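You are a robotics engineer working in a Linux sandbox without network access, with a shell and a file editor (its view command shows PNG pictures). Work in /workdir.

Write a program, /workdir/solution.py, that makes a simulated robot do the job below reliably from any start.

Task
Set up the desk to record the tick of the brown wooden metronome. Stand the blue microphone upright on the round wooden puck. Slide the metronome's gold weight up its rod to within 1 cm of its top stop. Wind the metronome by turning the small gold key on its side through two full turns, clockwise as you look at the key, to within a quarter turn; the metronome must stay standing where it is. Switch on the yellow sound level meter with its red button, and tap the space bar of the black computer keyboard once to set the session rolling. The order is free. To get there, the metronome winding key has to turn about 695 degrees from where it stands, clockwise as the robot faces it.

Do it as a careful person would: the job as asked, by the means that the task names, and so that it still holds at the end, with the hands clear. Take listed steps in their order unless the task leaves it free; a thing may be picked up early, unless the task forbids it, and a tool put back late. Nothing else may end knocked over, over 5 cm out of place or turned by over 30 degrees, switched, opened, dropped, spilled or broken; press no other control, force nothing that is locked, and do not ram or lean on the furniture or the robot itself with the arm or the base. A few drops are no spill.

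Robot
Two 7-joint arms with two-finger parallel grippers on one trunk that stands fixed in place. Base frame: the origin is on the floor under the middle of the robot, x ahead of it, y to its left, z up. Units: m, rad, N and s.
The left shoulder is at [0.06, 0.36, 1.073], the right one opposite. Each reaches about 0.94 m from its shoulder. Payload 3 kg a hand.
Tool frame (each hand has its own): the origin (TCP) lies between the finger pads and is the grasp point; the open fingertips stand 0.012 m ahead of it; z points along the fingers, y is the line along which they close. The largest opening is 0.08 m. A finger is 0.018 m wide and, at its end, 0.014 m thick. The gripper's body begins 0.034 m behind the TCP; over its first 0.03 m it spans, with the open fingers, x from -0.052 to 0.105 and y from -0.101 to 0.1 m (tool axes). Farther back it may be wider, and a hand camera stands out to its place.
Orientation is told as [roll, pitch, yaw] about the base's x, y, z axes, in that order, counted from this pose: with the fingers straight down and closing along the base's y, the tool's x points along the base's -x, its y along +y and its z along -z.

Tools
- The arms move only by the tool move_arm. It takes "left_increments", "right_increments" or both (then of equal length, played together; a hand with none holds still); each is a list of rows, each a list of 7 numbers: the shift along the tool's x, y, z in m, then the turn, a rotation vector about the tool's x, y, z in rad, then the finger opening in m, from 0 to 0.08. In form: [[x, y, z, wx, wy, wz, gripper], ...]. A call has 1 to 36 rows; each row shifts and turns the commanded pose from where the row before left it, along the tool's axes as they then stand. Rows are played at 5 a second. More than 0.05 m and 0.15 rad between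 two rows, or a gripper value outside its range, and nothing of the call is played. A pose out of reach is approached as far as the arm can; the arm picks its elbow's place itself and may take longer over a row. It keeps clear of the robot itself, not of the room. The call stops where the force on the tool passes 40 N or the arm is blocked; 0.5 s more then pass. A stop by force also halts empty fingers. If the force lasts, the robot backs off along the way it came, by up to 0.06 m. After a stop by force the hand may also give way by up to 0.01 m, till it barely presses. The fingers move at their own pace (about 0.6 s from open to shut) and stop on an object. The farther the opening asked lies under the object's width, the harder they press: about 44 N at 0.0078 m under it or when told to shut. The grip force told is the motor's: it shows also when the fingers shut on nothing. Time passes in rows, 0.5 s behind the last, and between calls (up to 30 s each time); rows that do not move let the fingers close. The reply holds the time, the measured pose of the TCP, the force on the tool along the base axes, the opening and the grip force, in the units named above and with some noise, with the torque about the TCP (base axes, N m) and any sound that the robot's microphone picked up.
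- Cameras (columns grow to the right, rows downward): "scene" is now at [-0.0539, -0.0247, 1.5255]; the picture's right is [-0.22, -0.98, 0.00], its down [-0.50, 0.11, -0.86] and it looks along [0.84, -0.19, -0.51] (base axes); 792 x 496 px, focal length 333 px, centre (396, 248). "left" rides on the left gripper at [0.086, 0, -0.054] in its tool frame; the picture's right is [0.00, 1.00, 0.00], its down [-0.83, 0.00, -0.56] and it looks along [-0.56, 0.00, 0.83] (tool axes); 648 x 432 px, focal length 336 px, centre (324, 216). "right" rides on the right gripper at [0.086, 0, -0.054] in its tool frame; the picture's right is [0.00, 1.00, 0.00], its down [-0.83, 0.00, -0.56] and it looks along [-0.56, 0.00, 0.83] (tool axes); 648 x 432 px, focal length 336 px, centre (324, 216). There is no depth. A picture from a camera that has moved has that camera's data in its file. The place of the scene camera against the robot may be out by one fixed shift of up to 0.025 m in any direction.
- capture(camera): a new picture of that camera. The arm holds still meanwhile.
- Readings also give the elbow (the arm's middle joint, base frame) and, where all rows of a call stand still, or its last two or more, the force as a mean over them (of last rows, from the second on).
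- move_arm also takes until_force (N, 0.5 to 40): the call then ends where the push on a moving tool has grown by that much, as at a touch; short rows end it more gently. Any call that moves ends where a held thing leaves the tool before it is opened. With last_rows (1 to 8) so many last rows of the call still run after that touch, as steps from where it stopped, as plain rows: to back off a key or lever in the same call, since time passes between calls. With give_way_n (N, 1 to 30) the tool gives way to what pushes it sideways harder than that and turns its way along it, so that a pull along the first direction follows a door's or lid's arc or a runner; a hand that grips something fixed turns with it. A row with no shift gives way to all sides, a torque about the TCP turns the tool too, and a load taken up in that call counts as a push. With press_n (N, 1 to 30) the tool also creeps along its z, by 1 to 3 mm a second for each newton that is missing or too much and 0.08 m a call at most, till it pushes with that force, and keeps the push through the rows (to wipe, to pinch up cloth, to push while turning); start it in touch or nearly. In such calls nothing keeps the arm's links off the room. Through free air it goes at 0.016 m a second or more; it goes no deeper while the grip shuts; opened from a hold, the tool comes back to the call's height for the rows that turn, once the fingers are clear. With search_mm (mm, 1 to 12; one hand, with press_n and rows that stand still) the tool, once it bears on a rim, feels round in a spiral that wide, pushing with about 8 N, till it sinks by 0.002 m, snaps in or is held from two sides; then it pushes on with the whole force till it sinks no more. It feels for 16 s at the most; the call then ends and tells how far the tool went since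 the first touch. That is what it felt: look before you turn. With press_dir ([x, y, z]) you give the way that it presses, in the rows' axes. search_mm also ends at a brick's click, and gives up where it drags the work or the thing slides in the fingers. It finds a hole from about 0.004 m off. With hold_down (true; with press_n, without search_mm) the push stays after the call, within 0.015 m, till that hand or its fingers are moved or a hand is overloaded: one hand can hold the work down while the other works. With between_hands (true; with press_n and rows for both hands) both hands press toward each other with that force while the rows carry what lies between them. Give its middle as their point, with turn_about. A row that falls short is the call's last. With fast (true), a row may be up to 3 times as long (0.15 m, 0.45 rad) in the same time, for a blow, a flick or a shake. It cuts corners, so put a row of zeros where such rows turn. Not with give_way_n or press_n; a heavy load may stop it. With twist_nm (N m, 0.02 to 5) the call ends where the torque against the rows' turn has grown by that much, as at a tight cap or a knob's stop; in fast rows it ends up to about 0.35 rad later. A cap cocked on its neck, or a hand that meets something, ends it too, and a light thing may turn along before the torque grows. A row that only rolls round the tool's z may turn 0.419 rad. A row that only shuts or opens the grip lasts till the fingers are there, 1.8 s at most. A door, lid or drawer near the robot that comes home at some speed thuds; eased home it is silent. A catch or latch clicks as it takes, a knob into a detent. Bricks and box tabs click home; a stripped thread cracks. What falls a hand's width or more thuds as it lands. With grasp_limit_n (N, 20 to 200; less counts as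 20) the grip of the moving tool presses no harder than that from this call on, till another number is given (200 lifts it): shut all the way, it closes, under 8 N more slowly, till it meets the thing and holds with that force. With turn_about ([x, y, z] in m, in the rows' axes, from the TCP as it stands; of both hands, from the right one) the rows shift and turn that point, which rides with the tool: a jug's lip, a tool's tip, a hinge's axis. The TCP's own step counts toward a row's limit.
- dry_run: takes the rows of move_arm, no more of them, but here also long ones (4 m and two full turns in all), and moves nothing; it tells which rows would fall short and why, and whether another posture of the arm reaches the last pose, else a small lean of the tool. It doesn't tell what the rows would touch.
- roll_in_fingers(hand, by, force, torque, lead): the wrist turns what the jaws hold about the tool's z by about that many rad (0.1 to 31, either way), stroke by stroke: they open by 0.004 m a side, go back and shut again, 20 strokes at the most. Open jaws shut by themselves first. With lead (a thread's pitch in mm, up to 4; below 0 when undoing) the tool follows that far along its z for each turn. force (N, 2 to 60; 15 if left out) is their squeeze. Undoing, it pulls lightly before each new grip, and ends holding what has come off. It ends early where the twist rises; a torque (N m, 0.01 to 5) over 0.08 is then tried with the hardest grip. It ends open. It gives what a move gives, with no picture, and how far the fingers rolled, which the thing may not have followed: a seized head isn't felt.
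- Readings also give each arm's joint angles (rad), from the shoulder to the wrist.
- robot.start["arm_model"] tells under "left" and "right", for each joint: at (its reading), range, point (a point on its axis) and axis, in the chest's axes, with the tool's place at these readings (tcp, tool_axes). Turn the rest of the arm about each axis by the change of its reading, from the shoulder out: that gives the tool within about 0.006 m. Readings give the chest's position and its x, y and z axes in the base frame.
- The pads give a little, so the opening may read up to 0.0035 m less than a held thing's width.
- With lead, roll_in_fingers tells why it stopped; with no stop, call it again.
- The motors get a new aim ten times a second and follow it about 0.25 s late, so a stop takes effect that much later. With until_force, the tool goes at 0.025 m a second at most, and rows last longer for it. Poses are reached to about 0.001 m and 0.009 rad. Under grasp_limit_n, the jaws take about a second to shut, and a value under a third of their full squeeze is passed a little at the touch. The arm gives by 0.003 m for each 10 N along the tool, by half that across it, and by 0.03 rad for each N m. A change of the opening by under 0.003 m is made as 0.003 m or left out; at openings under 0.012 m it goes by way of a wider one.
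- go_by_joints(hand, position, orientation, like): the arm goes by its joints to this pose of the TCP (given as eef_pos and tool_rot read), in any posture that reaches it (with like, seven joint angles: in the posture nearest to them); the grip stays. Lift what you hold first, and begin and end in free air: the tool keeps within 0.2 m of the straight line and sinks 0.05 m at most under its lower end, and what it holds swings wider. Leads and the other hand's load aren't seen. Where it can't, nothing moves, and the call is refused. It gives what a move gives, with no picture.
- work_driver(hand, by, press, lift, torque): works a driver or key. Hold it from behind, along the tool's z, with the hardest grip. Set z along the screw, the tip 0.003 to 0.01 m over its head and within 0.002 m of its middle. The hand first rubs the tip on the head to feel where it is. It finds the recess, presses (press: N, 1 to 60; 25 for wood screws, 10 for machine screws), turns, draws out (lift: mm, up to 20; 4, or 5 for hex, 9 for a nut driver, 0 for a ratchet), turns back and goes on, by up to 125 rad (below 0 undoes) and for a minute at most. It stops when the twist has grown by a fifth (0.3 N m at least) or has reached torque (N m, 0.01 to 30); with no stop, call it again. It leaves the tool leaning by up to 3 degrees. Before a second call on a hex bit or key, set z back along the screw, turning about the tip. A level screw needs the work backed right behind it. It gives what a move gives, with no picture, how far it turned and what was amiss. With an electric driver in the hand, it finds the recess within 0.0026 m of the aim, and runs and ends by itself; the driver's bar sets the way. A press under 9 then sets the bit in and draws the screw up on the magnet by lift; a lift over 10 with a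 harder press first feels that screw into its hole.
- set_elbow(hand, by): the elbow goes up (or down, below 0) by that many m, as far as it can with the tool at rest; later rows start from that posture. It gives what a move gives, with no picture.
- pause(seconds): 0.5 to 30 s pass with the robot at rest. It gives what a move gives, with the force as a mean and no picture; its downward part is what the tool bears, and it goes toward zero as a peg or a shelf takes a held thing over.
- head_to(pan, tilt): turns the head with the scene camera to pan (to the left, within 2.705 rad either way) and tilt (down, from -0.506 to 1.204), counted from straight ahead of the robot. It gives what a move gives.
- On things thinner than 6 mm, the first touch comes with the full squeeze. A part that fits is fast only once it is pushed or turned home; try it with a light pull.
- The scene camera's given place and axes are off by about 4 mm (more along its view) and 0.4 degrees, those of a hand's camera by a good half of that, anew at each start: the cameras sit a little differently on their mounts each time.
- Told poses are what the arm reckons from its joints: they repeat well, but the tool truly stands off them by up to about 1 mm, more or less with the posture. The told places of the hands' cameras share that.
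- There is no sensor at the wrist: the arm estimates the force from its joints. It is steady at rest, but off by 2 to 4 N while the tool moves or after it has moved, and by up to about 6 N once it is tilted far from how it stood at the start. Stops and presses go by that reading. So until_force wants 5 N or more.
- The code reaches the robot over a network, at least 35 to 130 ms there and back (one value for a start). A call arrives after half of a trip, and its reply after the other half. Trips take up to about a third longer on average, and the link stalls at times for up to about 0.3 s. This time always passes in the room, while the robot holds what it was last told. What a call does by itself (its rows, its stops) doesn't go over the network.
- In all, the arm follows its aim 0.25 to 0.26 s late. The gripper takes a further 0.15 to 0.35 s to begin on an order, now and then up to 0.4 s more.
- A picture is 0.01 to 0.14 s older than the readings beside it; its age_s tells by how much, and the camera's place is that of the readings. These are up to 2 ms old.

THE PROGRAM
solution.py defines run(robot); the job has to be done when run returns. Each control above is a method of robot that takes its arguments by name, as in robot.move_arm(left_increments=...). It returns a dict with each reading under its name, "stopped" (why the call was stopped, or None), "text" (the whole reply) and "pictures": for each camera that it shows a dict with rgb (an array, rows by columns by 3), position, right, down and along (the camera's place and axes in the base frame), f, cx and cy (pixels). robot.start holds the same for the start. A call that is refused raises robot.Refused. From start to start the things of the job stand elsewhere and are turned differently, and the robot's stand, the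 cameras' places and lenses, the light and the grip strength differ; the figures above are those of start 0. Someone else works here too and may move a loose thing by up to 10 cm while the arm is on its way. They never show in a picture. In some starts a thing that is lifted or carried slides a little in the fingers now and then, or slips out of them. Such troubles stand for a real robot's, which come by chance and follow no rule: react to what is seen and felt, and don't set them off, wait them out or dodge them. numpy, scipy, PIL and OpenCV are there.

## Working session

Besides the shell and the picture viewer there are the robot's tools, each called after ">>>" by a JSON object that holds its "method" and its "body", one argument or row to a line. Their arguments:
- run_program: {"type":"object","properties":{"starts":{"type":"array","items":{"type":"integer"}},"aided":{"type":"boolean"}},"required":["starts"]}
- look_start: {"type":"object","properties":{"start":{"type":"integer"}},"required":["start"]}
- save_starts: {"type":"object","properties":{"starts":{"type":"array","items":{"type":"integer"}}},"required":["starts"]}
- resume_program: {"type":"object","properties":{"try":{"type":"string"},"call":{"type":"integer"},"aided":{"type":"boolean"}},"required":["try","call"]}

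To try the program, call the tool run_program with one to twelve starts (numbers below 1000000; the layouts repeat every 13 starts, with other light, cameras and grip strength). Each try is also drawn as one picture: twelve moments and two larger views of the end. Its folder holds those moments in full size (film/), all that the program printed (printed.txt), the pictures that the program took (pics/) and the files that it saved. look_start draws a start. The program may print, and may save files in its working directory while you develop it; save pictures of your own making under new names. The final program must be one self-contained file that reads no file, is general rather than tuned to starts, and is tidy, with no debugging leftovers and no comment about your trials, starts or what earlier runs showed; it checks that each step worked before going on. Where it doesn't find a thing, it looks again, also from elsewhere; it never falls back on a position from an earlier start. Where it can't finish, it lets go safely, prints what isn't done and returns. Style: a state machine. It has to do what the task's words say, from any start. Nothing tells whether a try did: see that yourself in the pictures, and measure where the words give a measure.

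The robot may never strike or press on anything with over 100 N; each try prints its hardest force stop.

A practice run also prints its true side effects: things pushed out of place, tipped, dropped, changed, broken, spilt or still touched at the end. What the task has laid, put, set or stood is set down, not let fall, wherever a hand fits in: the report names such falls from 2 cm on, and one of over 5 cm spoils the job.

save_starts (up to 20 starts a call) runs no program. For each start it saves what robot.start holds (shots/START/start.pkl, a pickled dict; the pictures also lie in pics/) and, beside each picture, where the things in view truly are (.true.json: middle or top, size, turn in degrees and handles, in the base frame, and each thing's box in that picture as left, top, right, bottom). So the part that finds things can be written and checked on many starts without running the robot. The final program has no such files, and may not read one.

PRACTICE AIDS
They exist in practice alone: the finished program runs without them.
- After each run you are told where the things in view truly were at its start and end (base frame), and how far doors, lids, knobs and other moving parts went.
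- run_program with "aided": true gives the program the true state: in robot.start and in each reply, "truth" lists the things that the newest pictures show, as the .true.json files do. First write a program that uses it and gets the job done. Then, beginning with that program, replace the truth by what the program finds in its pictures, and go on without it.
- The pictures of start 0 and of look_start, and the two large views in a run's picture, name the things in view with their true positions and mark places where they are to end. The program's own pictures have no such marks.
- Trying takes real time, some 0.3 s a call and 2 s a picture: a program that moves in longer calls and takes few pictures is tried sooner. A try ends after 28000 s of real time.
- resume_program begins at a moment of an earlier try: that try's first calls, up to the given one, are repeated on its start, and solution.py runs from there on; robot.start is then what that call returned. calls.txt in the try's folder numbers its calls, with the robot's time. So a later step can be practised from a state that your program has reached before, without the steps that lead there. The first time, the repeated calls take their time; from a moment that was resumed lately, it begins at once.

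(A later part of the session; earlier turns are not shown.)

```bash
cd /workdir/dev && ls && cat build.sh && wc -l p*.py && grep -n "ribbing" p*.py
```

```text
bars.py
build.sh
cal1.py
data.py
e1.py
e2.py
e3.py
e4.py
ev.py
k2.py
kin.py
lib0.py
light.py
lookouts.py
meterlooks.py
mont.py
mounts.pkl
offc.py
p1.py
p2.py
p3.py
p4.py
p5.py
show.sh
sl.sh
slip.py
t1.py
t10.py
t11.py
t12.py
t13.py
t14.py
t15.py
t16.py
t17.py
t18.py
t19.py
t2.py
t20.py
t21.py
t22.py
t23.py
t24.py
t25.py
t26.py
t27.py
t28.py
t29.py
t3.py
t30.py
t31.py
t32.py
t4.py
t5.py
t6.py
t7.py
t8.py
t9.py
tail.py
topple.py
u.py
verify.py
#!/bin/sh
# build.sh dev|final
cd /workdir/dev
if [ "$1" = final ]; then cat p[0-9].py | grep -v 'DBG' > ../solution.py; else cat p[0-9].py tail.py > ../solution.py; fi
[ "$1" = fallback ] && echo "FALLBACK=True" >> ../solution.py
python3 -m py_compile ../solution.py && wc -l ../solution.py
  317 p1.py
   42 p2.py
  355 p3.py
  154 p4.py
  400 p5.py
 1268 total
p3.py:317:def ribbing(view, mic):
p3.py:329:        return in_range and borne and ribbing(view, mic) > 0.06
```

```bash
cd /workdir/dev && cat p1.py p2.py
```

```text
"""Set up the desk for recording the metronome.

The right hand switches on the level meter, raises the metronome's weight and
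winds its key. The left hand stands the microphone on the puck and taps the
space bar. Things are found by colour in the hand cameras' pictures and then
measured by fitting their known shapes to the edges in those pictures.
"""
import warnings
from collections import namedtuple
from contextlib import suppress
from functools import partial

import cv2
import numpy as np
from scipy import ndimage
from scipy.optimize import least_squares, minimize
from scipy.spatial import ConvexHull
from scipy.spatial.transform import Rotation

# ------------------------------------------------------------------ geometry

X, Y, UP = np.eye(3)
DESK = 0.76
WORKSPACE = ((0.45, 1.05), (-0.7, 0.7))


def unit(v):
    return np.asarray(v, float) / np.linalg.norm(v)


def turn(axis, angle):
    return Rotation.from_rotvec(np.asarray(axis) * angle).as_matrix()


def frame(z, x):
    """Tool axes with the fingers along z and the camera on the side of x."""
    z = unit(z)
    x = unit(x - z * np.dot(x, z))
    return np.column_stack([x, np.cross(z, x), z])


def heading(angle):
    return np.array([np.cos(angle), np.sin(angle), 0.0])


def bearing(v):
    return float(np.arctan2(v[1], v[0]))


def wrap(angle, period=2 * np.pi):
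    return (angle + period / 2) % period - period / 2


def span(a, b):
    """Horizontal distance between two points."""
    return float(np.hypot(a[0] - b[0], a[1] - b[1]))


def place(pose, points):
    """Points of a thing's own frame in the base frame; pose is x, y, z, yaw."""
    return np.asarray(points) @ turn(UP, pose[3]).T + pose[:3]


def box(xs, ys, zs):
    return np.array([[x, y, z] for z in zs for y in ys for x in xs], float)


def disc(radius, z, corners=24):
    a = np.linspace(0, 2 * np.pi, corners, endpoint=False)
    return np.column_stack([radius * np.cos(a), radius * np.sin(a), np.full(corners, z)])


def border(xs, ys, z=0.0, count=10):
    """Points round a rectangle."""
    return np.vstack([box(np.linspace(*xs, count), ys, (z,)), box(xs, np.linspace(*ys, count), (z,))])


def drum(radius, low, high):
    return np.vstack([disc(radius, low), disc(radius, high)])


# -------------------------------------------------------------------- vision

# A convex piece of a thing: its corners, the colour direction in which it
# stands out from its surroundings (None: any), and the radius of its rounding.
Part = namedtuple("Part", "corners tint rounding", defaults=(None, 0.0))


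class View:
    """A picture with its camera's place and axes (right, down, along)."""

    def __init__(self, picture, eye, axes, hidden=()):
        self.rgb = picture["rgb"].astype(np.float32)
        self.eye, self.axes, self.f = eye, axes, picture["f"]
        self.centre = np.array([picture["cx"], picture["cy"]]) - 0.5
        self.size = self.rgb.shape[:2]
        self.free = ~self.cover(hidden)

    def depth(self, points):
        return np.maximum((np.asarray(points) - self.eye) @ self.axes[:, 2], 0.005)

    def project(self, points):
        across = (np.asarray(points) - self.eye) @ self.axes[:, :2]
        return self.centre + self.f * across / self.depth(points)[..., None]

    def on_plane(self, pixel, point, normal=UP):
        """Where the ray through a pixel meets a plane."""
        ray = self.axes @ np.append((pixel - self.centre) / self.f, 1.0)
        return self.eye + ray * np.dot(point - self.eye, normal) / np.dot(ray, normal)

    def sees(self, pixels):
        u, v = np.moveaxis(np.round(pixels).astype(int), -1, 0)
        inside = (u > 1) & (v > 1) & (u < self.size[1] - 2) & (v < self.size[0] - 2)
        return inside & self.free[v * inside, u * inside]

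    def read(self, pixels, image=None):
        """Values of the picture, or of an image of its size, at these pixels."""
        image = self.rgb if image is None else image.astype(np.float32)
        grid = np.asarray(pixels, np.float32).reshape(-1, pixels.shape[-2], 2)
        values = cv2.remap(image, grid, None, cv2.INTER_LINEAR, borderMode=cv2.BORDER_REPLICATE)
        return values.reshape(pixels.shape[:-1] + image.shape[2:])

    def cover(self, parts):
        """The pixels that these parts cover."""
        mask = np.zeros(self.size, np.uint8)
        for part in parts:
            pixels = np.clip(self.project(part.corners), -2000, 2000)
            cv2.fillConvexPoly(mask, cv2.convexHull(np.int32(pixels * 16)), 1, shift=4)
        return mask > 0


def blocked(eye, points, part):
    """Which points lie behind or inside a part, seen from the eye."""
    planes = ConvexHull(part.corners, qhull_options="QJ").equations
    start = planes[:, :3] @ eye + planes[:, 3] - part.rounding
    slope = (points - eye) @ planes[:, :3].T + 1e-12
    cross = -start / slope
    enter = np.where(slope < 0, cross, 0.0).max(1)
    leave = np.where(slope > 0, cross, np.inf).min(1)
    return (enter < leave) & (enter < 0.99)


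class Outline:
    """Points along the visible outlines of some parts, and the edges near them."""

    def __init__(self, view, parts, reach):
        self.view = view
        picks, offset = [], 0
        for part in parts:
            picks.append(self.trace(part, [other for other in parts if other is not part], offset))
            offset += len(part.corners)
        self.first, self.second, self.share, self.normals, self.tints = map(np.concatenate, zip(*picks))
        self.rounding = np.concatenate([np.full(len(p.corners), p.rounding) for p in parts])[self.first]
        self.found = np.zeros(len(self.first), bool)
        self.edges = np.zeros((len(self.first), 2))
        if len(self.first):
            self.search(self.pixels(parts), reach)

    def trace(self, part, others, offset):
        view = self.view
        pixels = view.project(part.corners)
        ring = cv2.convexHull(pixels.astype(np.float32), returnPoints=False)[:, 0]
        following = np.roll(ring, -1)
        sides = pixels[following] - pixels[ring]
        lengths = np.linalg.norm(sides, axis=1) + 1e-9
        ends = np.cumsum(lengths)
        stations = np.linspace(0, ends[-1], int(np.clip(ends[-1] / 3, 12, 240)), endpoint=False) + 0.1
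        side = np.minimum(np.searchsorted(ends, stations), len(ring) - 1)
        share = 1 - (ends[side] - stations) / lengths[side]
        first, second = ring[side], following[side]
        points = part.corners[first] + (part.corners[second] - part.corners[first]) * share[:, None]
        normals = sides[side][:, ::-1] * [1, -1] / lengths[side, None]
        spots = view.project(points) + normals * (part.rounding * view.f / view.depth(points))[:, None]
        keep = view.sees(spots)
        for other in others:
            if other.tint is not None and other.tint == part.tint:
                keep &= view.read((spots + 2 * normals)[None], view.cover([other]))[0] < 0.1
            else:
                keep &= ~blocked(view.eye, points, other)
        tints = np.tile(part.tint or (0.0, 0.0, 0.0), (keep.sum(), 1))
        return first[keep] + offset, second[keep] + offset, share[keep], normals[keep], tints

    def pixels(self, parts):
        corners = np.vstack([part.corners for part in parts])
        points = corners[self.first] + (corners[self.second] - corners[self.first]) * self.share[:, None]
        swell = self.rounding * self.view.f / self.view.depth(points)
        return self.view.project(points) + self.normals * swell[:, None]

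    def search(self, spots, reach):
        """Find the best colour step across the outline within reach pixels."""
        steps = np.arange(-reach - 1.5, reach + 1.51, 0.5)
        grid = spots[:, None] + steps[:, None] * self.normals[:, None]
        along = (self.normals[:, ::-1] * [1, -1])[:, None]
        profile = sum(self.view.read(grid + k * along) for k in (-1.2, 0, 1.2)) / 3
        fall = profile[:, :-4] - profile[:, 4:]
        steps = steps[2:-2]
        strength = np.where(self.tints.any(1)[:, None], np.einsum("nsc,nc->ns", fall, self.tints),
                            np.linalg.norm(fall, axis=2) / 2)
        before, here, after = strength[:, :-2], strength[:, 1:-1], strength[:, 2:]
        peaks = np.where((here >= before) & (here > after), here, 0.0)
        best = np.argmax(np.sqrt(np.maximum(peaks, 0)) * np.exp(-0.5 * (steps[1:-1] / reach) ** 2), axis=1)
        at = np.arange(len(best)), best
        self.found = peaks[at] > 4.0
        bend = np.minimum(before[at] - 2 * here[at] + after[at], -1e-6)
        shift = steps[1:-1][best] + 0.25 * np.clip((before[at] - after[at]) / bend, -1, 1)
        self.edges = spots + shift[:, None] * self.normals

    def misses(self, parts):
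        """How far each outline point lies from its edge, in pixels."""
        return np.sum((self.pixels(parts) - self.edges) * self.normals, axis=1)

    def hits(self, parts):
        return self.found & (np.abs(self.misses(parts)) < 1.2)


def fit(views, shape, guess, spread, reaches=(8, 4, 2.5, 2)):
    """Fit shape(values) to the pictures' edges, starting from a guess that is good
    to about spread. Gives the values and the share of the outline that matches."""
    guess, spread = np.asarray(guess, float), np.asarray(spread, float)
    scaled = np.zeros(len(guess))
    for reach in reaches:
        outlines = [Outline(view, shape(guess + scaled * spread), reach) for view in views]

        def errors(trial):
            parts = shape(guess + trial * spread)
            misses = np.concatenate([o.misses(parts)[o.found] for o in outlines])
            return np.concatenate([0.5 * misses / (1 + (4 * misses / reach) ** 2) ** 0.35, trial])

        scaled = least_squares(errors, scaled, max_nfev=12, ftol=1e-4).x
    values = guess + scaled * spread
    hits = np.concatenate([o.hits(shape(values)) for o in outlines])
    return values, float(hits.sum() / max(len(hits), 20))


def blobs(view, mask, least):
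    """The connected patches of a mask that have at least so many pixels."""
    count, labels, stats, centres = cv2.connectedComponentsWithStats(np.uint8(mask & view.free))
    order = 1 + np.argsort(-stats[1:count, cv2.CC_STAT_AREA])
    return [(labels == k, centres[k]) for k in order[:10] if stats[k, cv2.CC_STAT_AREA] >= least]


def convex(patch):
    """A patch with its bays and holes filled."""
    hull = cv2.convexHull(np.int32(np.argwhere(patch)[:, ::-1]))
    return cv2.fillConvexPoly(np.zeros(patch.shape, np.uint8), hull, 1) > 0


def overlap(view, patch, parts):
    """How well a patch agrees with what shows of the parts that have the first part's colour."""
    def distance(part):
        return np.linalg.norm(part.corners.mean(0) - view.eye)

    drawn = view.cover([p for p in parts if p.tint == parts[0].tint]) & view.free
    drawn &= ~view.cover([p for p in parts if p.tint != parts[0].tint and distance(p) < distance(parts[0])])
    return np.count_nonzero(drawn & patch) / max(np.count_nonzero(drawn | patch), 1)


def match(view, patch, shape, guesses, steps):
    """The values with which shape(values) covers a patch best, and how well."""
    guess = np.array(max(guesses, key=lambda g: overlap(view, patch, shape(np.array(g)))))
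    if overlap(view, patch, shape(guess)) < 0.3:
        return guess, 0.0
    simplex = guess + np.vstack([np.zeros(len(steps)), np.diag(steps)])
    best = minimize(lambda values: -overlap(view, patch, shape(values)), guess, method="Nelder-Mead",
                    options={"initial_simplex": simplex, "xatol": 1e-3, "fatol": 2e-3, "maxfev": 120})
    return best.x, -best.fun


def shade(view, image, parts):
    """The mean of an image of the picture's size over what these parts cover."""
    covered = view.cover(parts) & view.free
    return float(image[covered].sum() / max(covered.sum(), 1))


def colours(view, blur=1.0):
    """Hue in degrees, saturation (0 to 1) and value of each pixel, with the desk made grey."""
    rgb = cv2.GaussianBlur(view.rgb, (0, 0), blur)
    sample = rgb[::4, ::4][view.free[::4, ::4]]
    high, low = sample.max(1), sample.min(1)
    dull = sample[(high > 25) & (high < 190) & (low > 0.55 * high)]
    if len(dull) > 50:
        rgb = rgb / np.median(dull / dull.mean(1, keepdims=True), axis=0)
    hue, saturation, value = cv2.split(cv2.cvtColor(rgb, cv2.COLOR_RGB2HSV))
    return np.where(hue > 300, hue - 360, hue), saturation, value


def scan(view, image, level, marks, yaws):
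    """Where on a level a flat pattern matches an image of the picture's size best.
    Each mark of the pattern is x, y and a weight. Gives the pose and its score."""
    cell = 0.002
    xs, ys = (np.arange(low, high, cell) for low, high in WORKSPACE)
    pixels = view.project(np.stack(np.broadcast_arrays(xs[:, None], ys, level), axis=-1))
    flat = cv2.GaussianBlur(view.read(pixels, image) * view.sees(pixels), (0, 0), 0.8)
    best = (None, -np.inf)
    for yaw in yaws:
        cells = np.round(marks[:, :2] @ turn(UP, yaw)[:2, :2].T / cell).astype(int)
        half = np.abs(cells).max(0)
        kernel = np.zeros(2 * half + 1, np.float32)
        np.add.at(kernel, tuple((cells + half).T), marks[:, 2])
        scores = cv2.filter2D(flat, -1, kernel, borderType=cv2.BORDER_CONSTANT)
        i, j = np.unravel_index(np.argmax(scores), scores.shape)
        if scores[i, j] > best[1]:
            best = (np.array([xs[i], ys[j], level, yaw]), float(scores[i, j]))
    return best


def pattern(plus, minus):
    """Marks that score the mean over one set of points less that over another."""
    return np.vstack([np.column_stack([points[:, :2], np.full(len(points), sign / len(points))])
                      for points, sign in ((plus, 1), (minus, -1))])


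def tidy(mask, close=3, drop=3):
    mask = cv2.morphologyEx(np.uint8(mask), cv2.MORPH_CLOSE, np.ones((close, close), np.uint8))
    return cv2.morphologyEx(mask, cv2.MORPH_OPEN, np.ones((drop, drop), np.uint8)) > 0


# ------------------------------------------------------------------- gripper

DOWN = frame(-UP, -X)
WIDE = 0.08
BRIGHT = (0.33, 0.33, 0.33)
# A finger in the tool frame, y counted from its pad: the two white faces that
# the hand camera sees, and the room that the whole finger takes.
FINGER_FACES = (
    np.array([[0.009, 0.0138, 0.0101], [0.009, 0.0087, 0.0104], [0.009, 0.0089, -0.005],
              [0.009, 0.0139, -0.005]]),
    np.array([[0.009, 0.0152, -0.005], [0.009, 0.0077, -0.005], [-0.009, 0.0076, -0.0051],
              [-0.009, 0.0114, -0.0125], [0.009, 0.0236, -0.0175]]))
FINGER_ROOM = (
    box((-0.010, 0.010), (-0.002, 0.015), (-0.007, 0.012)),
    np.vstack([box((-0.010, 0.010), (0.006, 0.017), (-0.004,)), box((-0.012, 0.012), (0.018, 0.037), (-0.034,))]))


def finger_parts(pieces, opening, tcp=np.zeros(3), axes=np.eye(3)):
    return [Part(((piece + [0, opening / 2, 0]) * [1, side, 1]) @ axes.T + tcp, BRIGHT)
            for side in (1, -1) for piece in pieces]


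def measure_mount(picture, eye, axes, opening):
    """A hand camera's true place and axes in the tool frame, from the rough ones
    and where it sees its own fingers; and the share of their outline that matches."""
    view = View(picture, eye, axes)
    faces = finger_parts(FINGER_FACES, opening)

    def corrected(error):
        return eye + axes @ error[:3], axes @ Rotation.from_rotvec(error[3:]).as_matrix()

    def shape(error):
        true_eye, true_axes = corrected(error)
        return [face._replace(corners=(face.corners - true_eye) @ true_axes @ axes.T + eye) for face in faces]

    spread = [0.002, 0.002, 0.003] + [0.003] * 3
    rough = [fit([view], shape, [0, down, along, 0, 0, 0], spread, (14, 8, 4, 2))
             for down, along in ((0, 0), (0, 0.005), (0, -0.005), (0.003, 0), (-0.003, 0))]
    error, share = fit([view], shape, max(rough, key=lambda r: r[1])[0] * [1, 1, 1, 0, 0, 0], spread, (3, 2, 2))
    return corrected(error), share
```

```bash
cd /workdir/dev && cat p3.py p4.py
```

```text
# -------------------------------------------------------------------- things
#
# Every finder takes a view and gives the thing's pose, or None.

BROWN, GOLD, BLUE = (0.9, -0.4, -0.5), (0.4, 0.35, -0.45), (-0.7, 0.0, 0.7)
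RED, DARK = (0.7, -0.35, -0.35), (-0.4, -0.4, 0.1)


def placed(pose, parts):
    return [part._replace(corners=place(pose, part.corners)) for part in parts]


# The metronome's frame: origin under the key's axis, which runs along x with the
# key at -x; the rod stands before the face at +y.
METRONOME = (
    Part(np.vstack([box((-0.0525, 0.0525), (-0.0395, 0.038), (0.002,)),
                    box((-0.014, 0.014), (0.006, 0.038), (0.198,))]), BROWN, 0.002),
    Part(box((-0.0525, 0.0525), (0.038, 0.058), (0.002, 0.034)), BROWN, 0.002))
SCALE_CARD = Part(box((-0.011, 0.011), (0.0402, 0.0405), (0.066, 0.185)), BRIGHT)
ROD_PIVOT = np.array([0.0, 0.051, 0.042])
WEIGHT = np.vstack([box((-half, half), (-0.005, 0.005), (z,)) for half, z in ((0.0095, 0.008), (0.0056, -0.007))])
WEIGHT_TOP_STOP = 0.134
KEY_AXIS = np.array([0.0, 0.0, 0.03])
KEY_WING = box((-0.0825, -0.068), (-0.013, 0.013), (-0.0015, 0.0015))
KEY_STEM = drum(0.002, -0.068, -0.049)[:, ::-1]
POSE_SPREAD = (0.004, 0.004, 0.0015, 0.04)


def weight_part(pose, swing, height):
    """The weight at a height along the rod, which leans by swing."""
    return Part(place(pose, (WEIGHT + height * UP) @ turn(Y, swing).T + ROD_PIVOT), GOLD)


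def key_parts(pose, angle):
    return [Part(place(pose, piece @ turn(X, angle).T + KEY_AXIS), GOLD) for piece in (KEY_WING, KEY_STEM)]


def gold_mask(view, wood):
    """What is clearly yellower than the pixels of the metronome's wood, or glints."""
    red, green, blue = np.moveaxis(cv2.GaussianBlur(view.rgb, (0, 0), 0.8), 2, 0)
    yellowness = (green + 18) / (blue + 18)
    glinting = (red > 235) & (green > 215) & (blue < green - 15)
    usual = np.median(yellowness[wood]) if wood.any() else np.inf
    return (yellowness > 1.22 * usual) & (red > green) | glinting


def find_metronome(view):
    hue, saturation, value = colours(view)
    reddish = (hue > -10) & (hue < 32) & (value > 18)
    brown = ndimage.binary_propagation(tidy(reddish & (saturation > 0.25), 3, 5),
                                       mask=tidy(reddish & (saturation > 0.12), 3, 5))
    whole = (Part(np.vstack([part.corners for part in METRONOME])),)

    def shape(values, parts=METRONOME):
        return placed(np.insert(values, 2, DESK), parts)

    best = (None, 0.0)
    for patch, centre in blobs(view, brown, 500):
        filled, gold = convex(patch) & view.free, gold_mask(view, patch)
        middle = view.on_plane(centre, (DESK + 0.09) * UP)
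        for yaw in np.arange(4) * np.pi / 2:
            guesses = [(*(middle - 0.015 * heading(a + np.pi / 2))[:2], a) for a in yaw + np.array([-0.5, 0, 0.5])]
            values, covered = match(view, filled, lambda v: shape(v, whole), guesses, (0.01, 0.01, 0.2))
            if covered > 0.65:
                values, share = fit([view], shape, values, (0.008, 0.008, 0.15), (8, 5, 3, 2))
                pose = np.insert(values, 2, DESK)
                key = shade(view, gold, key_parts(pose, 0.0))
                if share > 0.45 and key > 0.2 and covered + share + key > best[1]:
                    best = (np.append(pose[:3], wrap(pose[3])), covered + share + key)
                    DBG.update(covered=covered, share=share, key=key)
    return best[0]


def gold_within(view, pose, room):
    """The gold inside a room of the metronome's frame."""
    gold = gold_mask(view, view.cover(placed(pose, METRONOME)) & view.free)
    return gold & view.cover([Part(place(pose, room))]) & view.free


def refit(views, parts, pose, reaches):
    """The best fit of the metronome's parts from guesses on and round a pose."""
    shifts = np.pad(np.vstack([np.zeros(3), disc(0.005, 0, 4)]), ((0, 0), (0, 1)))
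    fits = [fit(views, lambda p: placed(p, parts), pose + shift, POSE_SPREAD, reaches) for shift in shifts]
    return max(fits, key=lambda found: found[1])[0]


def find_weight(view, pose):
    """The metronome's pose, the rod's swing and the weight's height along the rod."""
    pose = refit([view], METRONOME + (SCALE_CARD,), pose, (12, 6, 3))
    gold = gold_within(view, pose, box((-0.03, 0.03), (0.05,), (0.08, 0.19)))
    best = (None, 0.45)
    for patch, centre in blobs(view, tidy(gold, 5, 3), 60):
        offset = view.on_plane(centre, place(pose, ROD_PIVOT), turn(UP, pose[3]) @ Y) - place(pose, ROD_PIVOT)
        guess = (np.arctan2(offset @ heading(pose[3]), offset[2]), np.linalg.norm(offset))
        found = match(view, patch, lambda v: [weight_part(pose, *v)], [guess], (0.02, 0.002))
        best = max(best, found, key=lambda r: r[1])
    if best[0] is None:
        return None

    def shape(values):
        return placed(values[:4], METRONOME + (SCALE_CARD,)) + [weight_part(values[:4], *values[4:])]

    values, share = fit([view], shape, [*pose, *best[0]], POSE_SPREAD + (0.02, 0.002), (4, 3, 2))
    DBG.update(covered=best[1], share=share)
    return (values[:4], *values[4:]) if share > 0.35 else None


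def find_key(views, pose):
    """The metronome's pose and the angle of the key's wing from level, within half a turn."""
    pose = refit(views, METRONOME, pose, (16, 8, 4, 3))
    sweep = drum(0.017, -0.086, -0.049)[:, ::-1] + KEY_AXIS
    patches = [tidy(gold_within(view, pose, sweep), 3, 2) for view in views]

    def agreement(angle):
        return np.mean([overlap(view, patch, key_parts(pose, angle)) for view, patch in zip(views, patches)])

    def shape(values):
        return placed(values[:4], METRONOME) + key_parts(values[:4], values[4])

    angle = max(np.radians(np.arange(0, 180, 4)), key=agreement)
    values, share = fit(views, shape, [*pose, angle], POSE_SPREAD + (0.1,), (4, 3, 2))
    pose, angle = values[:4], values[4]
    DBG.update(covered=agreement(angle), share=share)
    return (pose, angle) if agreement(angle) > 0.4 and share > 0.35 else None


# The level meter's frame: origin on top of the red button, the display at -y.
METER_PLATE = Part(box((-0.0365, 0.0125), (-0.063, 0.035), (-0.0045,)), DARK)
METER_BUTTON = Part(box((-0.007, 0.007), (-0.006, 0.006), (-0.004, 0.0)), RED)
METER_RIM = pattern(border((-0.0395, 0.0155), (-0.0665, 0.0385)),
                    np.vstack([border((-0.031, 0.007), (-0.058, 0.030)), border((-0.052, 0.028), (-0.079, 0.051))]))
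BUTTON_HEIGHT = 0.034


def button_redness(view, meter):
    """How much redder the power button is than the one beside it. Glare that fills
    the red channel turns the button white, so that counts as red too."""
    def redness(x):
        red, green, _ = view.read(view.project(place(meter, disc(0.003, 0) + x * X))[None])[0].mean(0)
        return (red - green) / (red + green + 1) + 0.1 * (red > 247)

    return redness(0.0) - redness(-0.024)


def find_meter(view, expected=None):
    """The meter is known by its rim, and by its red button unless it is where it was expected."""
    def familiar(pose):
        return expected is not None and span(pose, expected) < 0.012

    def likeness(pose):
        return button_redness(view, pose) + 0.3 * abs(np.log(display_glow(view, pose))) + 0.05 * familiar(pose)

    hue, saturation, value = colours(view, 0.7)
    yellow = (hue > 35) & (hue < 70) & (saturation > 0.35) & (value > 70)
    rim = yellow | (view.rgb[..., :2].min(2) > 200)
    pose, score = scan(view, rim, DESK + BUTTON_HEIGHT - 0.005, METER_RIM, np.radians(np.arange(0, 180, 4)))
    DBG.update(score=score)
    if score < 0.4:
        return None
    pose[2] = DESK + BUTTON_HEIGHT
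    opposite = np.append(place(pose, (-0.024, -0.028, 0)), pose[3] + np.pi)
    pose, share = fit([view], lambda values: placed(values, (METER_PLATE, METER_BUTTON)),
                      max(pose, opposite, key=likeness), (0.003, 0.003, 0.001, 0.05), (5, 3, 2))
    DBG.update(share=share, red=button_redness(view, pose), glow=display_glow(view, pose))
    return pose if share > 0.5 and (familiar(pose) or button_redness(view, pose) > 0.04) else None


def display_glow(view, meter):
    """How much brighter the meter's display is than the plate beside it."""
    def brightness(ys):
        points = place(meter, box(np.linspace(-0.028, 0.005, 12), ys, (-0.004,)))
        return np.percentile(view.read(view.project(points)[None])[..., 1], 70) + 1

    return brightness(np.linspace(-0.049, -0.035, 6)) / brightness((-0.024, -0.02))


# The puck's frame: origin in the middle of its top.
PUCK_RADIUS, PUCK_HEIGHT = 0.06, 0.02
PUCK_RIM = pattern(np.vstack([disc(PUCK_RADIUS - 0.005, 0, 48), disc(PUCK_RADIUS - 0.02, 0)]),
                   disc(PUCK_RADIUS + 0.007, 0, 48))


def pale_wood(view):
    red, _, blue = np.moveaxis(view.rgb, 2, 0)
    return np.clip((red - 2 * np.maximum(blue - red, 0) - 70) / 130, 0, 1)


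def puck_top(centre):
    return Part(disc(PUCK_RADIUS, 0, 36) + [*centre[:2], DESK + PUCK_HEIGHT], BRIGHT)


def find_puck(view):
    pose, score = scan(view, pale_wood(view), DESK + PUCK_HEIGHT, PUCK_RIM, (0.0,))
    values, share = fit([view], lambda centre: [puck_top(centre)], pose[:2], (0.004, 0.004), (6, 4, 3))
    DBG.update(score=score,share=share)
    return np.append(values, pose[2]) if score > 0.25 and share > 0.35 else None


# The keyboard's frame: origin on top of the space bar, x toward the further rows.
# Each row lists its keys' widths from the left, with the gaps as negative widths.
KEY_PITCH, KEY_HEIGHT = 0.0187, 0.03
KEY_ROWS = {
    0: [1.25] * 3 + [6.25] + [1.25] * 4 + [-0.25, 1, 1, 1, -0.25, 2, 1],
    1: [2.25] + [1] * 10 + [2.75, -1.25, 1, -1.25, 1, 1, 1],
    2: [1.75] + [1] * 11 + [2.25, -3.5, 1, 1, 1],
    3: [1.5] + [1] * 12 + [1.5, -0.25, 1, 1, 1, -0.25, 1, 1, 1],
    4: [1] * 13 + [2, -0.25, 1, 1, 1, -0.25, 1, 1, 1, 1],
    5.25: [1, -1] + [1] * 4 + [-0.5] + [1] * 4 + [-0.5] + [1] * 4 + [-0.25, 1, 1, 1]}
KEYS = [(row * KEY_PITCH, (6.875 - end) * KEY_PITCH, (6.875 - end + width) * KEY_PITCH)
        for row, widths in KEY_ROWS.items() for width, end in zip(widths, np.cumsum(np.abs(widths))) if width > 0]
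KEYBOARD_EXTENT = ((-0.025, 0.12), (-0.305, 0.14))


def key_points(ahead):
    """Points across all key tops, so far ahead of their middles."""
    return np.vstack([box((x + ahead,), np.arange(right + 0.0063, left - 0.005, 0.006), (0,))
                      for x, right, left in KEYS])


def find_keyboard(view):
    """The keys' tops are brighter than their flanks, with or without glare."""
    white = np.log(view.rgb.min(2) + 12)
    relief = np.tanh(3 * (white - cv2.GaussianBlur(white, (0, 0), 0.005 * view.f / (view.eye[2] - DESK))))
    flanks = np.vstack([box((x - 0.002, x + 0.002), (right + 0.002, left - 0.002), (0,)) for x, right, left in KEYS])
    marks = pattern(np.vstack([key_points(-0.004), key_points(0.003)]), np.vstack([key_points(-0.0085), flanks]))
    pose, score = scan(view, relief, DESK + KEY_HEIGHT, marks, np.radians(np.arange(-45, 45, 0.75)))
    brinks = pattern(key_points(-0.005), key_points(-0.008))

    def shifted(change):
        return pose + [0.001 * change[0], 0, 0, 0.005 * change[1]]

    def mismatch(change):
        pixels = view.project(place(shifted(change), brinks * [1, 1, 0]))
        return -np.sum(view.read(pixels[None], relief)[0] * view.sees(pixels) * brinks[:, 2])

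    change = minimize(mismatch, np.zeros(2), method="Nelder-Mead",
                      options={"initial_simplex": np.vstack([np.zeros(2), np.eye(2)]), "xatol": 0.05}).x
    DBG.update(score=score, change=change)
    return shifted(change) if score > 0.3 else None


# The microphone: the middle of its foot, and the direction from there to its head.
Microphone = namedtuple("Microphone", "foot axis")
MIC_RADIUS, MIC_BODY, MIC_HEIGHT = 0.021, 0.089, 0.151
MIC_RANGE = ((0.52, 1.0), (-0.15, 0.55))


def mic_points(mic, points):
    """Points of the microphone's own frame in the base frame."""
    return points @ frame(mic.axis, np.array([0.6, 0.5, 0.4])).T + mic.foot


def mic_parts(mic):
    return [Part(mic_points(mic, drum(MIC_RADIUS - 0.001, 0, MIC_BODY)), BLUE),
            Part(mic_points(mic, drum(MIC_RADIUS, MIC_BODY, MIC_HEIGHT)), BRIGHT)]


def standing(values, level=DESK):
    return Microphone(np.array([*values, level]), UP)


def lying(values):
    axis = heading(values[2])
    return Microphone(np.array([*values[:2], DESK + MIC_RADIUS]) - axis * MIC_BODY / 2, axis)


def middle_of(mic):
    return mic.foot + mic.axis * MIC_HEIGHT / 2


def blue_mask(view, least_hue=195, least_saturation=0.25):
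    hue, saturation, value = colours(view)
    return tidy((hue > least_hue) & (hue < 250) & (saturation > least_saturation) & (value > 20), 5, 3)


def blue_microphones(view):
    """Matches, standing or lying, each with the share of its outline that fits. The
    narrower sense of blue parts the microphone from a screen's light on the desk."""
    for patch, centre in blobs(view, blue_mask(view), 120) + blobs(view, blue_mask(view, 206, 0.33), 120):
        feet = [view.on_plane(centre, (DESK + z) * UP)[:2] for z in (0.02, 0.045, 0.07, 0.09)]
        middle = view.on_plane(centre, (DESK + MIC_RADIUS) * UP)
        tries = [(partial(standing, level=level), feet, (0.005, 0.005)) for level in (DESK, DESK + PUCK_HEIGHT)]
        for angles in np.arange(24).reshape(2, 12) * np.pi / 12:
            guesses = [(*(middle + shift * heading(a))[:2], a) for a in angles for shift in (-0.025, 0, 0.025)]
            tries.append((lying, guesses, (0.005, 0.005, 0.15)))
        for posture, guesses, steps in tries:
            def shape(values):
                return mic_parts(posture(values))

            values, covered = match(view, patch, shape, guesses, steps)
            if covered > 0.55:
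                values, share = fit([view], shape, values, steps, (6, 4, 3))
                if share > 0.35:
                    yield posture(values), (covered + share) / 2


def microphones_on_puck(view, puck):
    """Matches standing there, known by their outline and the wood that they hide, as the puck tints the blue."""
    top, wood = view.cover([puck_top(puck)]) & view.free, pale_wood(view)
    if not top.any():
        return

    def shape(values):
        return [part._replace(tint=None) for part in mic_parts(standing(values, puck[2]))]

    def hiding(values):
        body, head = (view.cover([part]) for part in shape(values))
        return np.sum(np.percentile(wood[top], 70) / 2 - wood[body & ~head & top]) / top.sum()

    guesses = np.vstack([np.zeros(3), disc(0.018, 0, 6), disc(0.038, 0, 12)])[:, :2] + puck[:2]
    for guess in sorted(guesses, key=hiding)[-5:]:
        values, share = fit([view], shape, guess, (0.008, 0.008), (12, 8, 5, 3))
        if share > 0.6 and hiding(values) > 0.01:
            yield standing(values, puck[2]), share


def ribbing(view, mic):
    """How much fine contrast there is where the ribbed head should be."""
    grey = np.log(view.rgb.mean(2) + 12)
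    pitch = 0.004 * view.f / view.depth(middle_of(mic))
    fine = np.abs(cv2.GaussianBlur(grey, (0, 0), 0.7) - cv2.GaussianBlur(grey, (0, 0), min(pitch, 20)))
    return shade(view, fine, [Part(mic_points(mic, drum(0.012, MIC_BODY + 0.01, MIC_HEIGHT - 0.01)))])


def find_microphone(view, puck):
    def plausible(mic):
        in_range = all(low < v < high for v, (low, high) in zip(middle_of(mic), MIC_RANGE))
        borne = mic.axis[2] < 0.5 or (span(mic.foot, puck) < PUCK_RADIUS) == (mic.foot[2] > DESK)
        return in_range and borne and ribbing(view, mic) > 0.06

    matches = [found for found in (*microphones_on_puck(view, puck), *blue_microphones(view)) if plausible(found[0])]
    DBG.update(scores=[m[1] for m in matches])
    return max(matches, key=lambda found: found[1])[0] if matches else None


def find_held_microphone(view, mic, tcp, axes):
    """The microphone in the fingers, where it may have slid and tilted since it was mic."""
    def moved(values):
        slide, shift, tilt = values
        swing = turn(axes[:, 1], tilt)
        offset = mic.foot - tcp - slide * mic.axis + shift * np.cross(axes[:, 1], mic.axis)
        return Microphone(tcp + swing @ offset, swing @ mic.axis)

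    def shape(values):
        return mic_parts(moved(values))

    trials = [(slide, 0, tilt) for slide in np.arange(-0.004, 0.025, 0.004) for tilt in np.linspace(-0.3, 0.3, 9)]
    blue = blue_mask(view) & view.free & view.cover([Part(np.vstack([shape(t)[0].corners for t in trials]))])
    trials.sort(key=lambda trial: overlap(view, blue, shape(trial)))
    fits = [fit([view], shape, trial, (0.003, 0.002, 0.04), (6, 4, 3)) for trial in trials[-8:]]
    values, share = max(fits, key=lambda found: found[1] + 2 * overlap(view, blue, shape(found[0])))
    DBG.update(share=share, values=values)
    return moved(values) if share > 0.35 else None


# --------------------------------------------------------------------- hands

class Setback(Exception):
    """A step did not go as planned."""


def need(condition, complaint):
    if not condition:
        raise Setback(complaint)


def sighted(thing, name):
    """What a finder gave, unless that is nothing."""
    need(thing is not None, f"the {name} is out of sight")
    return thing


def leaning(direction, lean, camera_side):
    """Tool axes with the fingers leaning from straight down toward a direction; the
    camera is on that side of the hand (+1) or on the other (-1)."""
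    toward = heading(direction)
    return frame(toward * np.sin(lean) - UP * np.cos(lean), camera_side * toward)


class Hand:
    """One arm with its gripper and camera. It remembers the stations in free air
    by which it left home, so that it can always return the same way."""

    def __init__(self, robot, side, home, lookouts):
        self.robot, self.side = robot, side
        self.home, self.lookouts = np.array(home), np.array(lookouts)
        self.opening = WIDE
        self.stations = []
        self.note(robot.start)
        self.usual_joints = list(robot.start[side + "_joint angles"])
        picture = robot.start["pictures"][side]
        camera_axes = np.column_stack([picture[k] for k in ("right", "down", "along")])
        self.told_mount = self.axes.T @ (picture["position"] - self.tcp), self.axes.T @ camera_axes
        self.mount, self.mount_share = self.told_mount, 0.4
        self.calibrate(picture)

    def note(self, reply):
        self.tcp = np.array(reply[self.side + "_eef_pos"])
        self.axes = Rotation.from_euler("xyz", reply[self.side + "_tool_rot"]).as_matrix() @ DOWN
        self.width = reply[self.side + "_gripper_width"]
        return reply

    def calibrate(self, picture):
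        if self.mount_share < 0.78 and self.width > WIDE - 0.002:
            mount, share = measure_mount(picture, *self.told_mount, self.width)
            if share > self.mount_share:
                self.mount, self.mount_share = mount, share

    def look(self, hidden=()):
        picture = self.robot.capture(camera=self.side)["pictures"][self.side]
        self.calibrate(picture)
        fingers = finger_parts(FINGER_ROOM, self.width, self.tcp, self.axes)
        return View(picture, self.tcp + self.axes @ self.mount[0], self.axes @ self.mount[1], [*fingers, *hidden])

    def rows(self, poses, step, swing=0.14):
        """Rows that take the tool in straight lines through these poses."""
        tcp, axes, rows = self.tcp, self.axes, []
        for position, target in poses:
            shift, twist = position - tcp, Rotation.from_matrix(axes.T @ target).as_rotvec()
            count = int(max(np.linalg.norm(shift) / step, np.linalg.norm(twist) / swing)) + 1
            for k in range(count):
                now = axes @ Rotation.from_rotvec(twist * k / count).as_matrix()
                rows.append([*(now.T @ shift / count).tolist(), *(twist / count).tolist(), self.opening])
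            tcp, axes = position, target
        return rows

    def still(self, count):
        return [[0.0] * 6 + [self.opening]] * count

    def play(self, rows, **options):
        for start in range(0, len(rows), 36):
            reply = self.note(self.robot.move_arm(**{self.side + "_increments": rows[start:start + 36]}, **options))
            if reply["stopped"]:
                break
        return reply

    def arrived(self, position, axes):
        return (np.linalg.norm(self.tcp - position) < 0.005
                and Rotation.from_matrix(self.axes.T @ axes).magnitude() < 0.04)

    def follow(self, poses, step=0.04, swing=0.14, **options):
        for rows in (lambda: self.rows(poses, step, swing), lambda: self.rows(poses[-1:], 0.01, 0.05)):
            stopped = self.play(rows() + self.still(2), **options)["stopped"]
            need(not stopped, f"the {self.side} hand was {stopped}")
            if self.arrived(*poses[-1]):
                return
        raise Setback(f"the {self.side} hand does not reach {np.round(poses[-1][0], 3)}")

    def go(self, position, axes=None, **options):
        self.follow([(position, self.axes if axes is None else axes)], **options)

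    def travel(self, *poses):
        """Go on through stations in free air."""
        for pose in poses:
            self.go(*pose, step=0.025)
            self.stations.append(pose)

    def back_off(self, distance):
        self.go(self.tcp - distance * self.axes[:, 2], step=0.012)

    def feel(self, position, step, force):
        """Go toward a position, as far as nothing is in the way."""
        self.play(self.rows([(position, self.axes)], step) + self.still(2), until_force=force)

    def change_posture(self, position, axes, joints):
        """Go by the joints into the posture nearest to the given one, if need be
        by way of a place a little off the goal."""
        with warnings.catch_warnings():
            warnings.simplefilter("ignore")
            angles = Rotation.from_matrix(axes @ DOWN.T).as_euler("xyz")
        for detour in (0 * UP, 0.04 * UP, 0.02 * UP - 0.04 * X, 0.08 * UP - 0.04 * Y, 0.06 * UP + 0.04 * Y):
            with suppress(self.robot.Refused):
                reply = self.note(self.robot.go_by_joints(hand=self.side, position=(position + detour).tolist(),
                                                          orientation=angles.tolist(), like=list(joints)))
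                need(not reply["stopped"], f"the {self.side} arm was {reply['stopped']}")
                return
        raise Setback(f"the {self.side} arm finds no way into the posture")

    def grip(self, opening, **options):
        self.opening = opening
        self.play(self.still(4), **options)

    def press(self, depth, force, step):
        """Push down by up to depth until the force is met, and lift off at once.
        Tells whether something clicked."""
        down = self.rows([(self.tcp - depth * UP, self.axes)], step)
        lift = [[*(self.axes.T @ UP * 0.012).tolist(), 0.0, 0.0, 0.0, self.opening]] * 2
        return "click" in self.play(down + lift, until_force=force, last_rows=2)["text"]

    def retreat(self):
        """Return home by the stations."""
        if self.stations:
            self.go(self.stations[-1][0], step=0.02)
        self.opening = WIDE
        if self.stations or not self.arrived(self.home, DOWN):
            self.follow([*self.stations[::-1], (self.home, DOWN)])
        self.stations = []

    def search(self, finder, name):
        """Look from one lookout after another until the finder finds its thing."""
        for lookout in self.lookouts:
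            if not self.arrived(lookout, DOWN):
                self.go(lookout, DOWN)
            found = finder(self.look())
            if found is not None:
                return found
        raise Setback(f"the {name} is nowhere to be seen")
```

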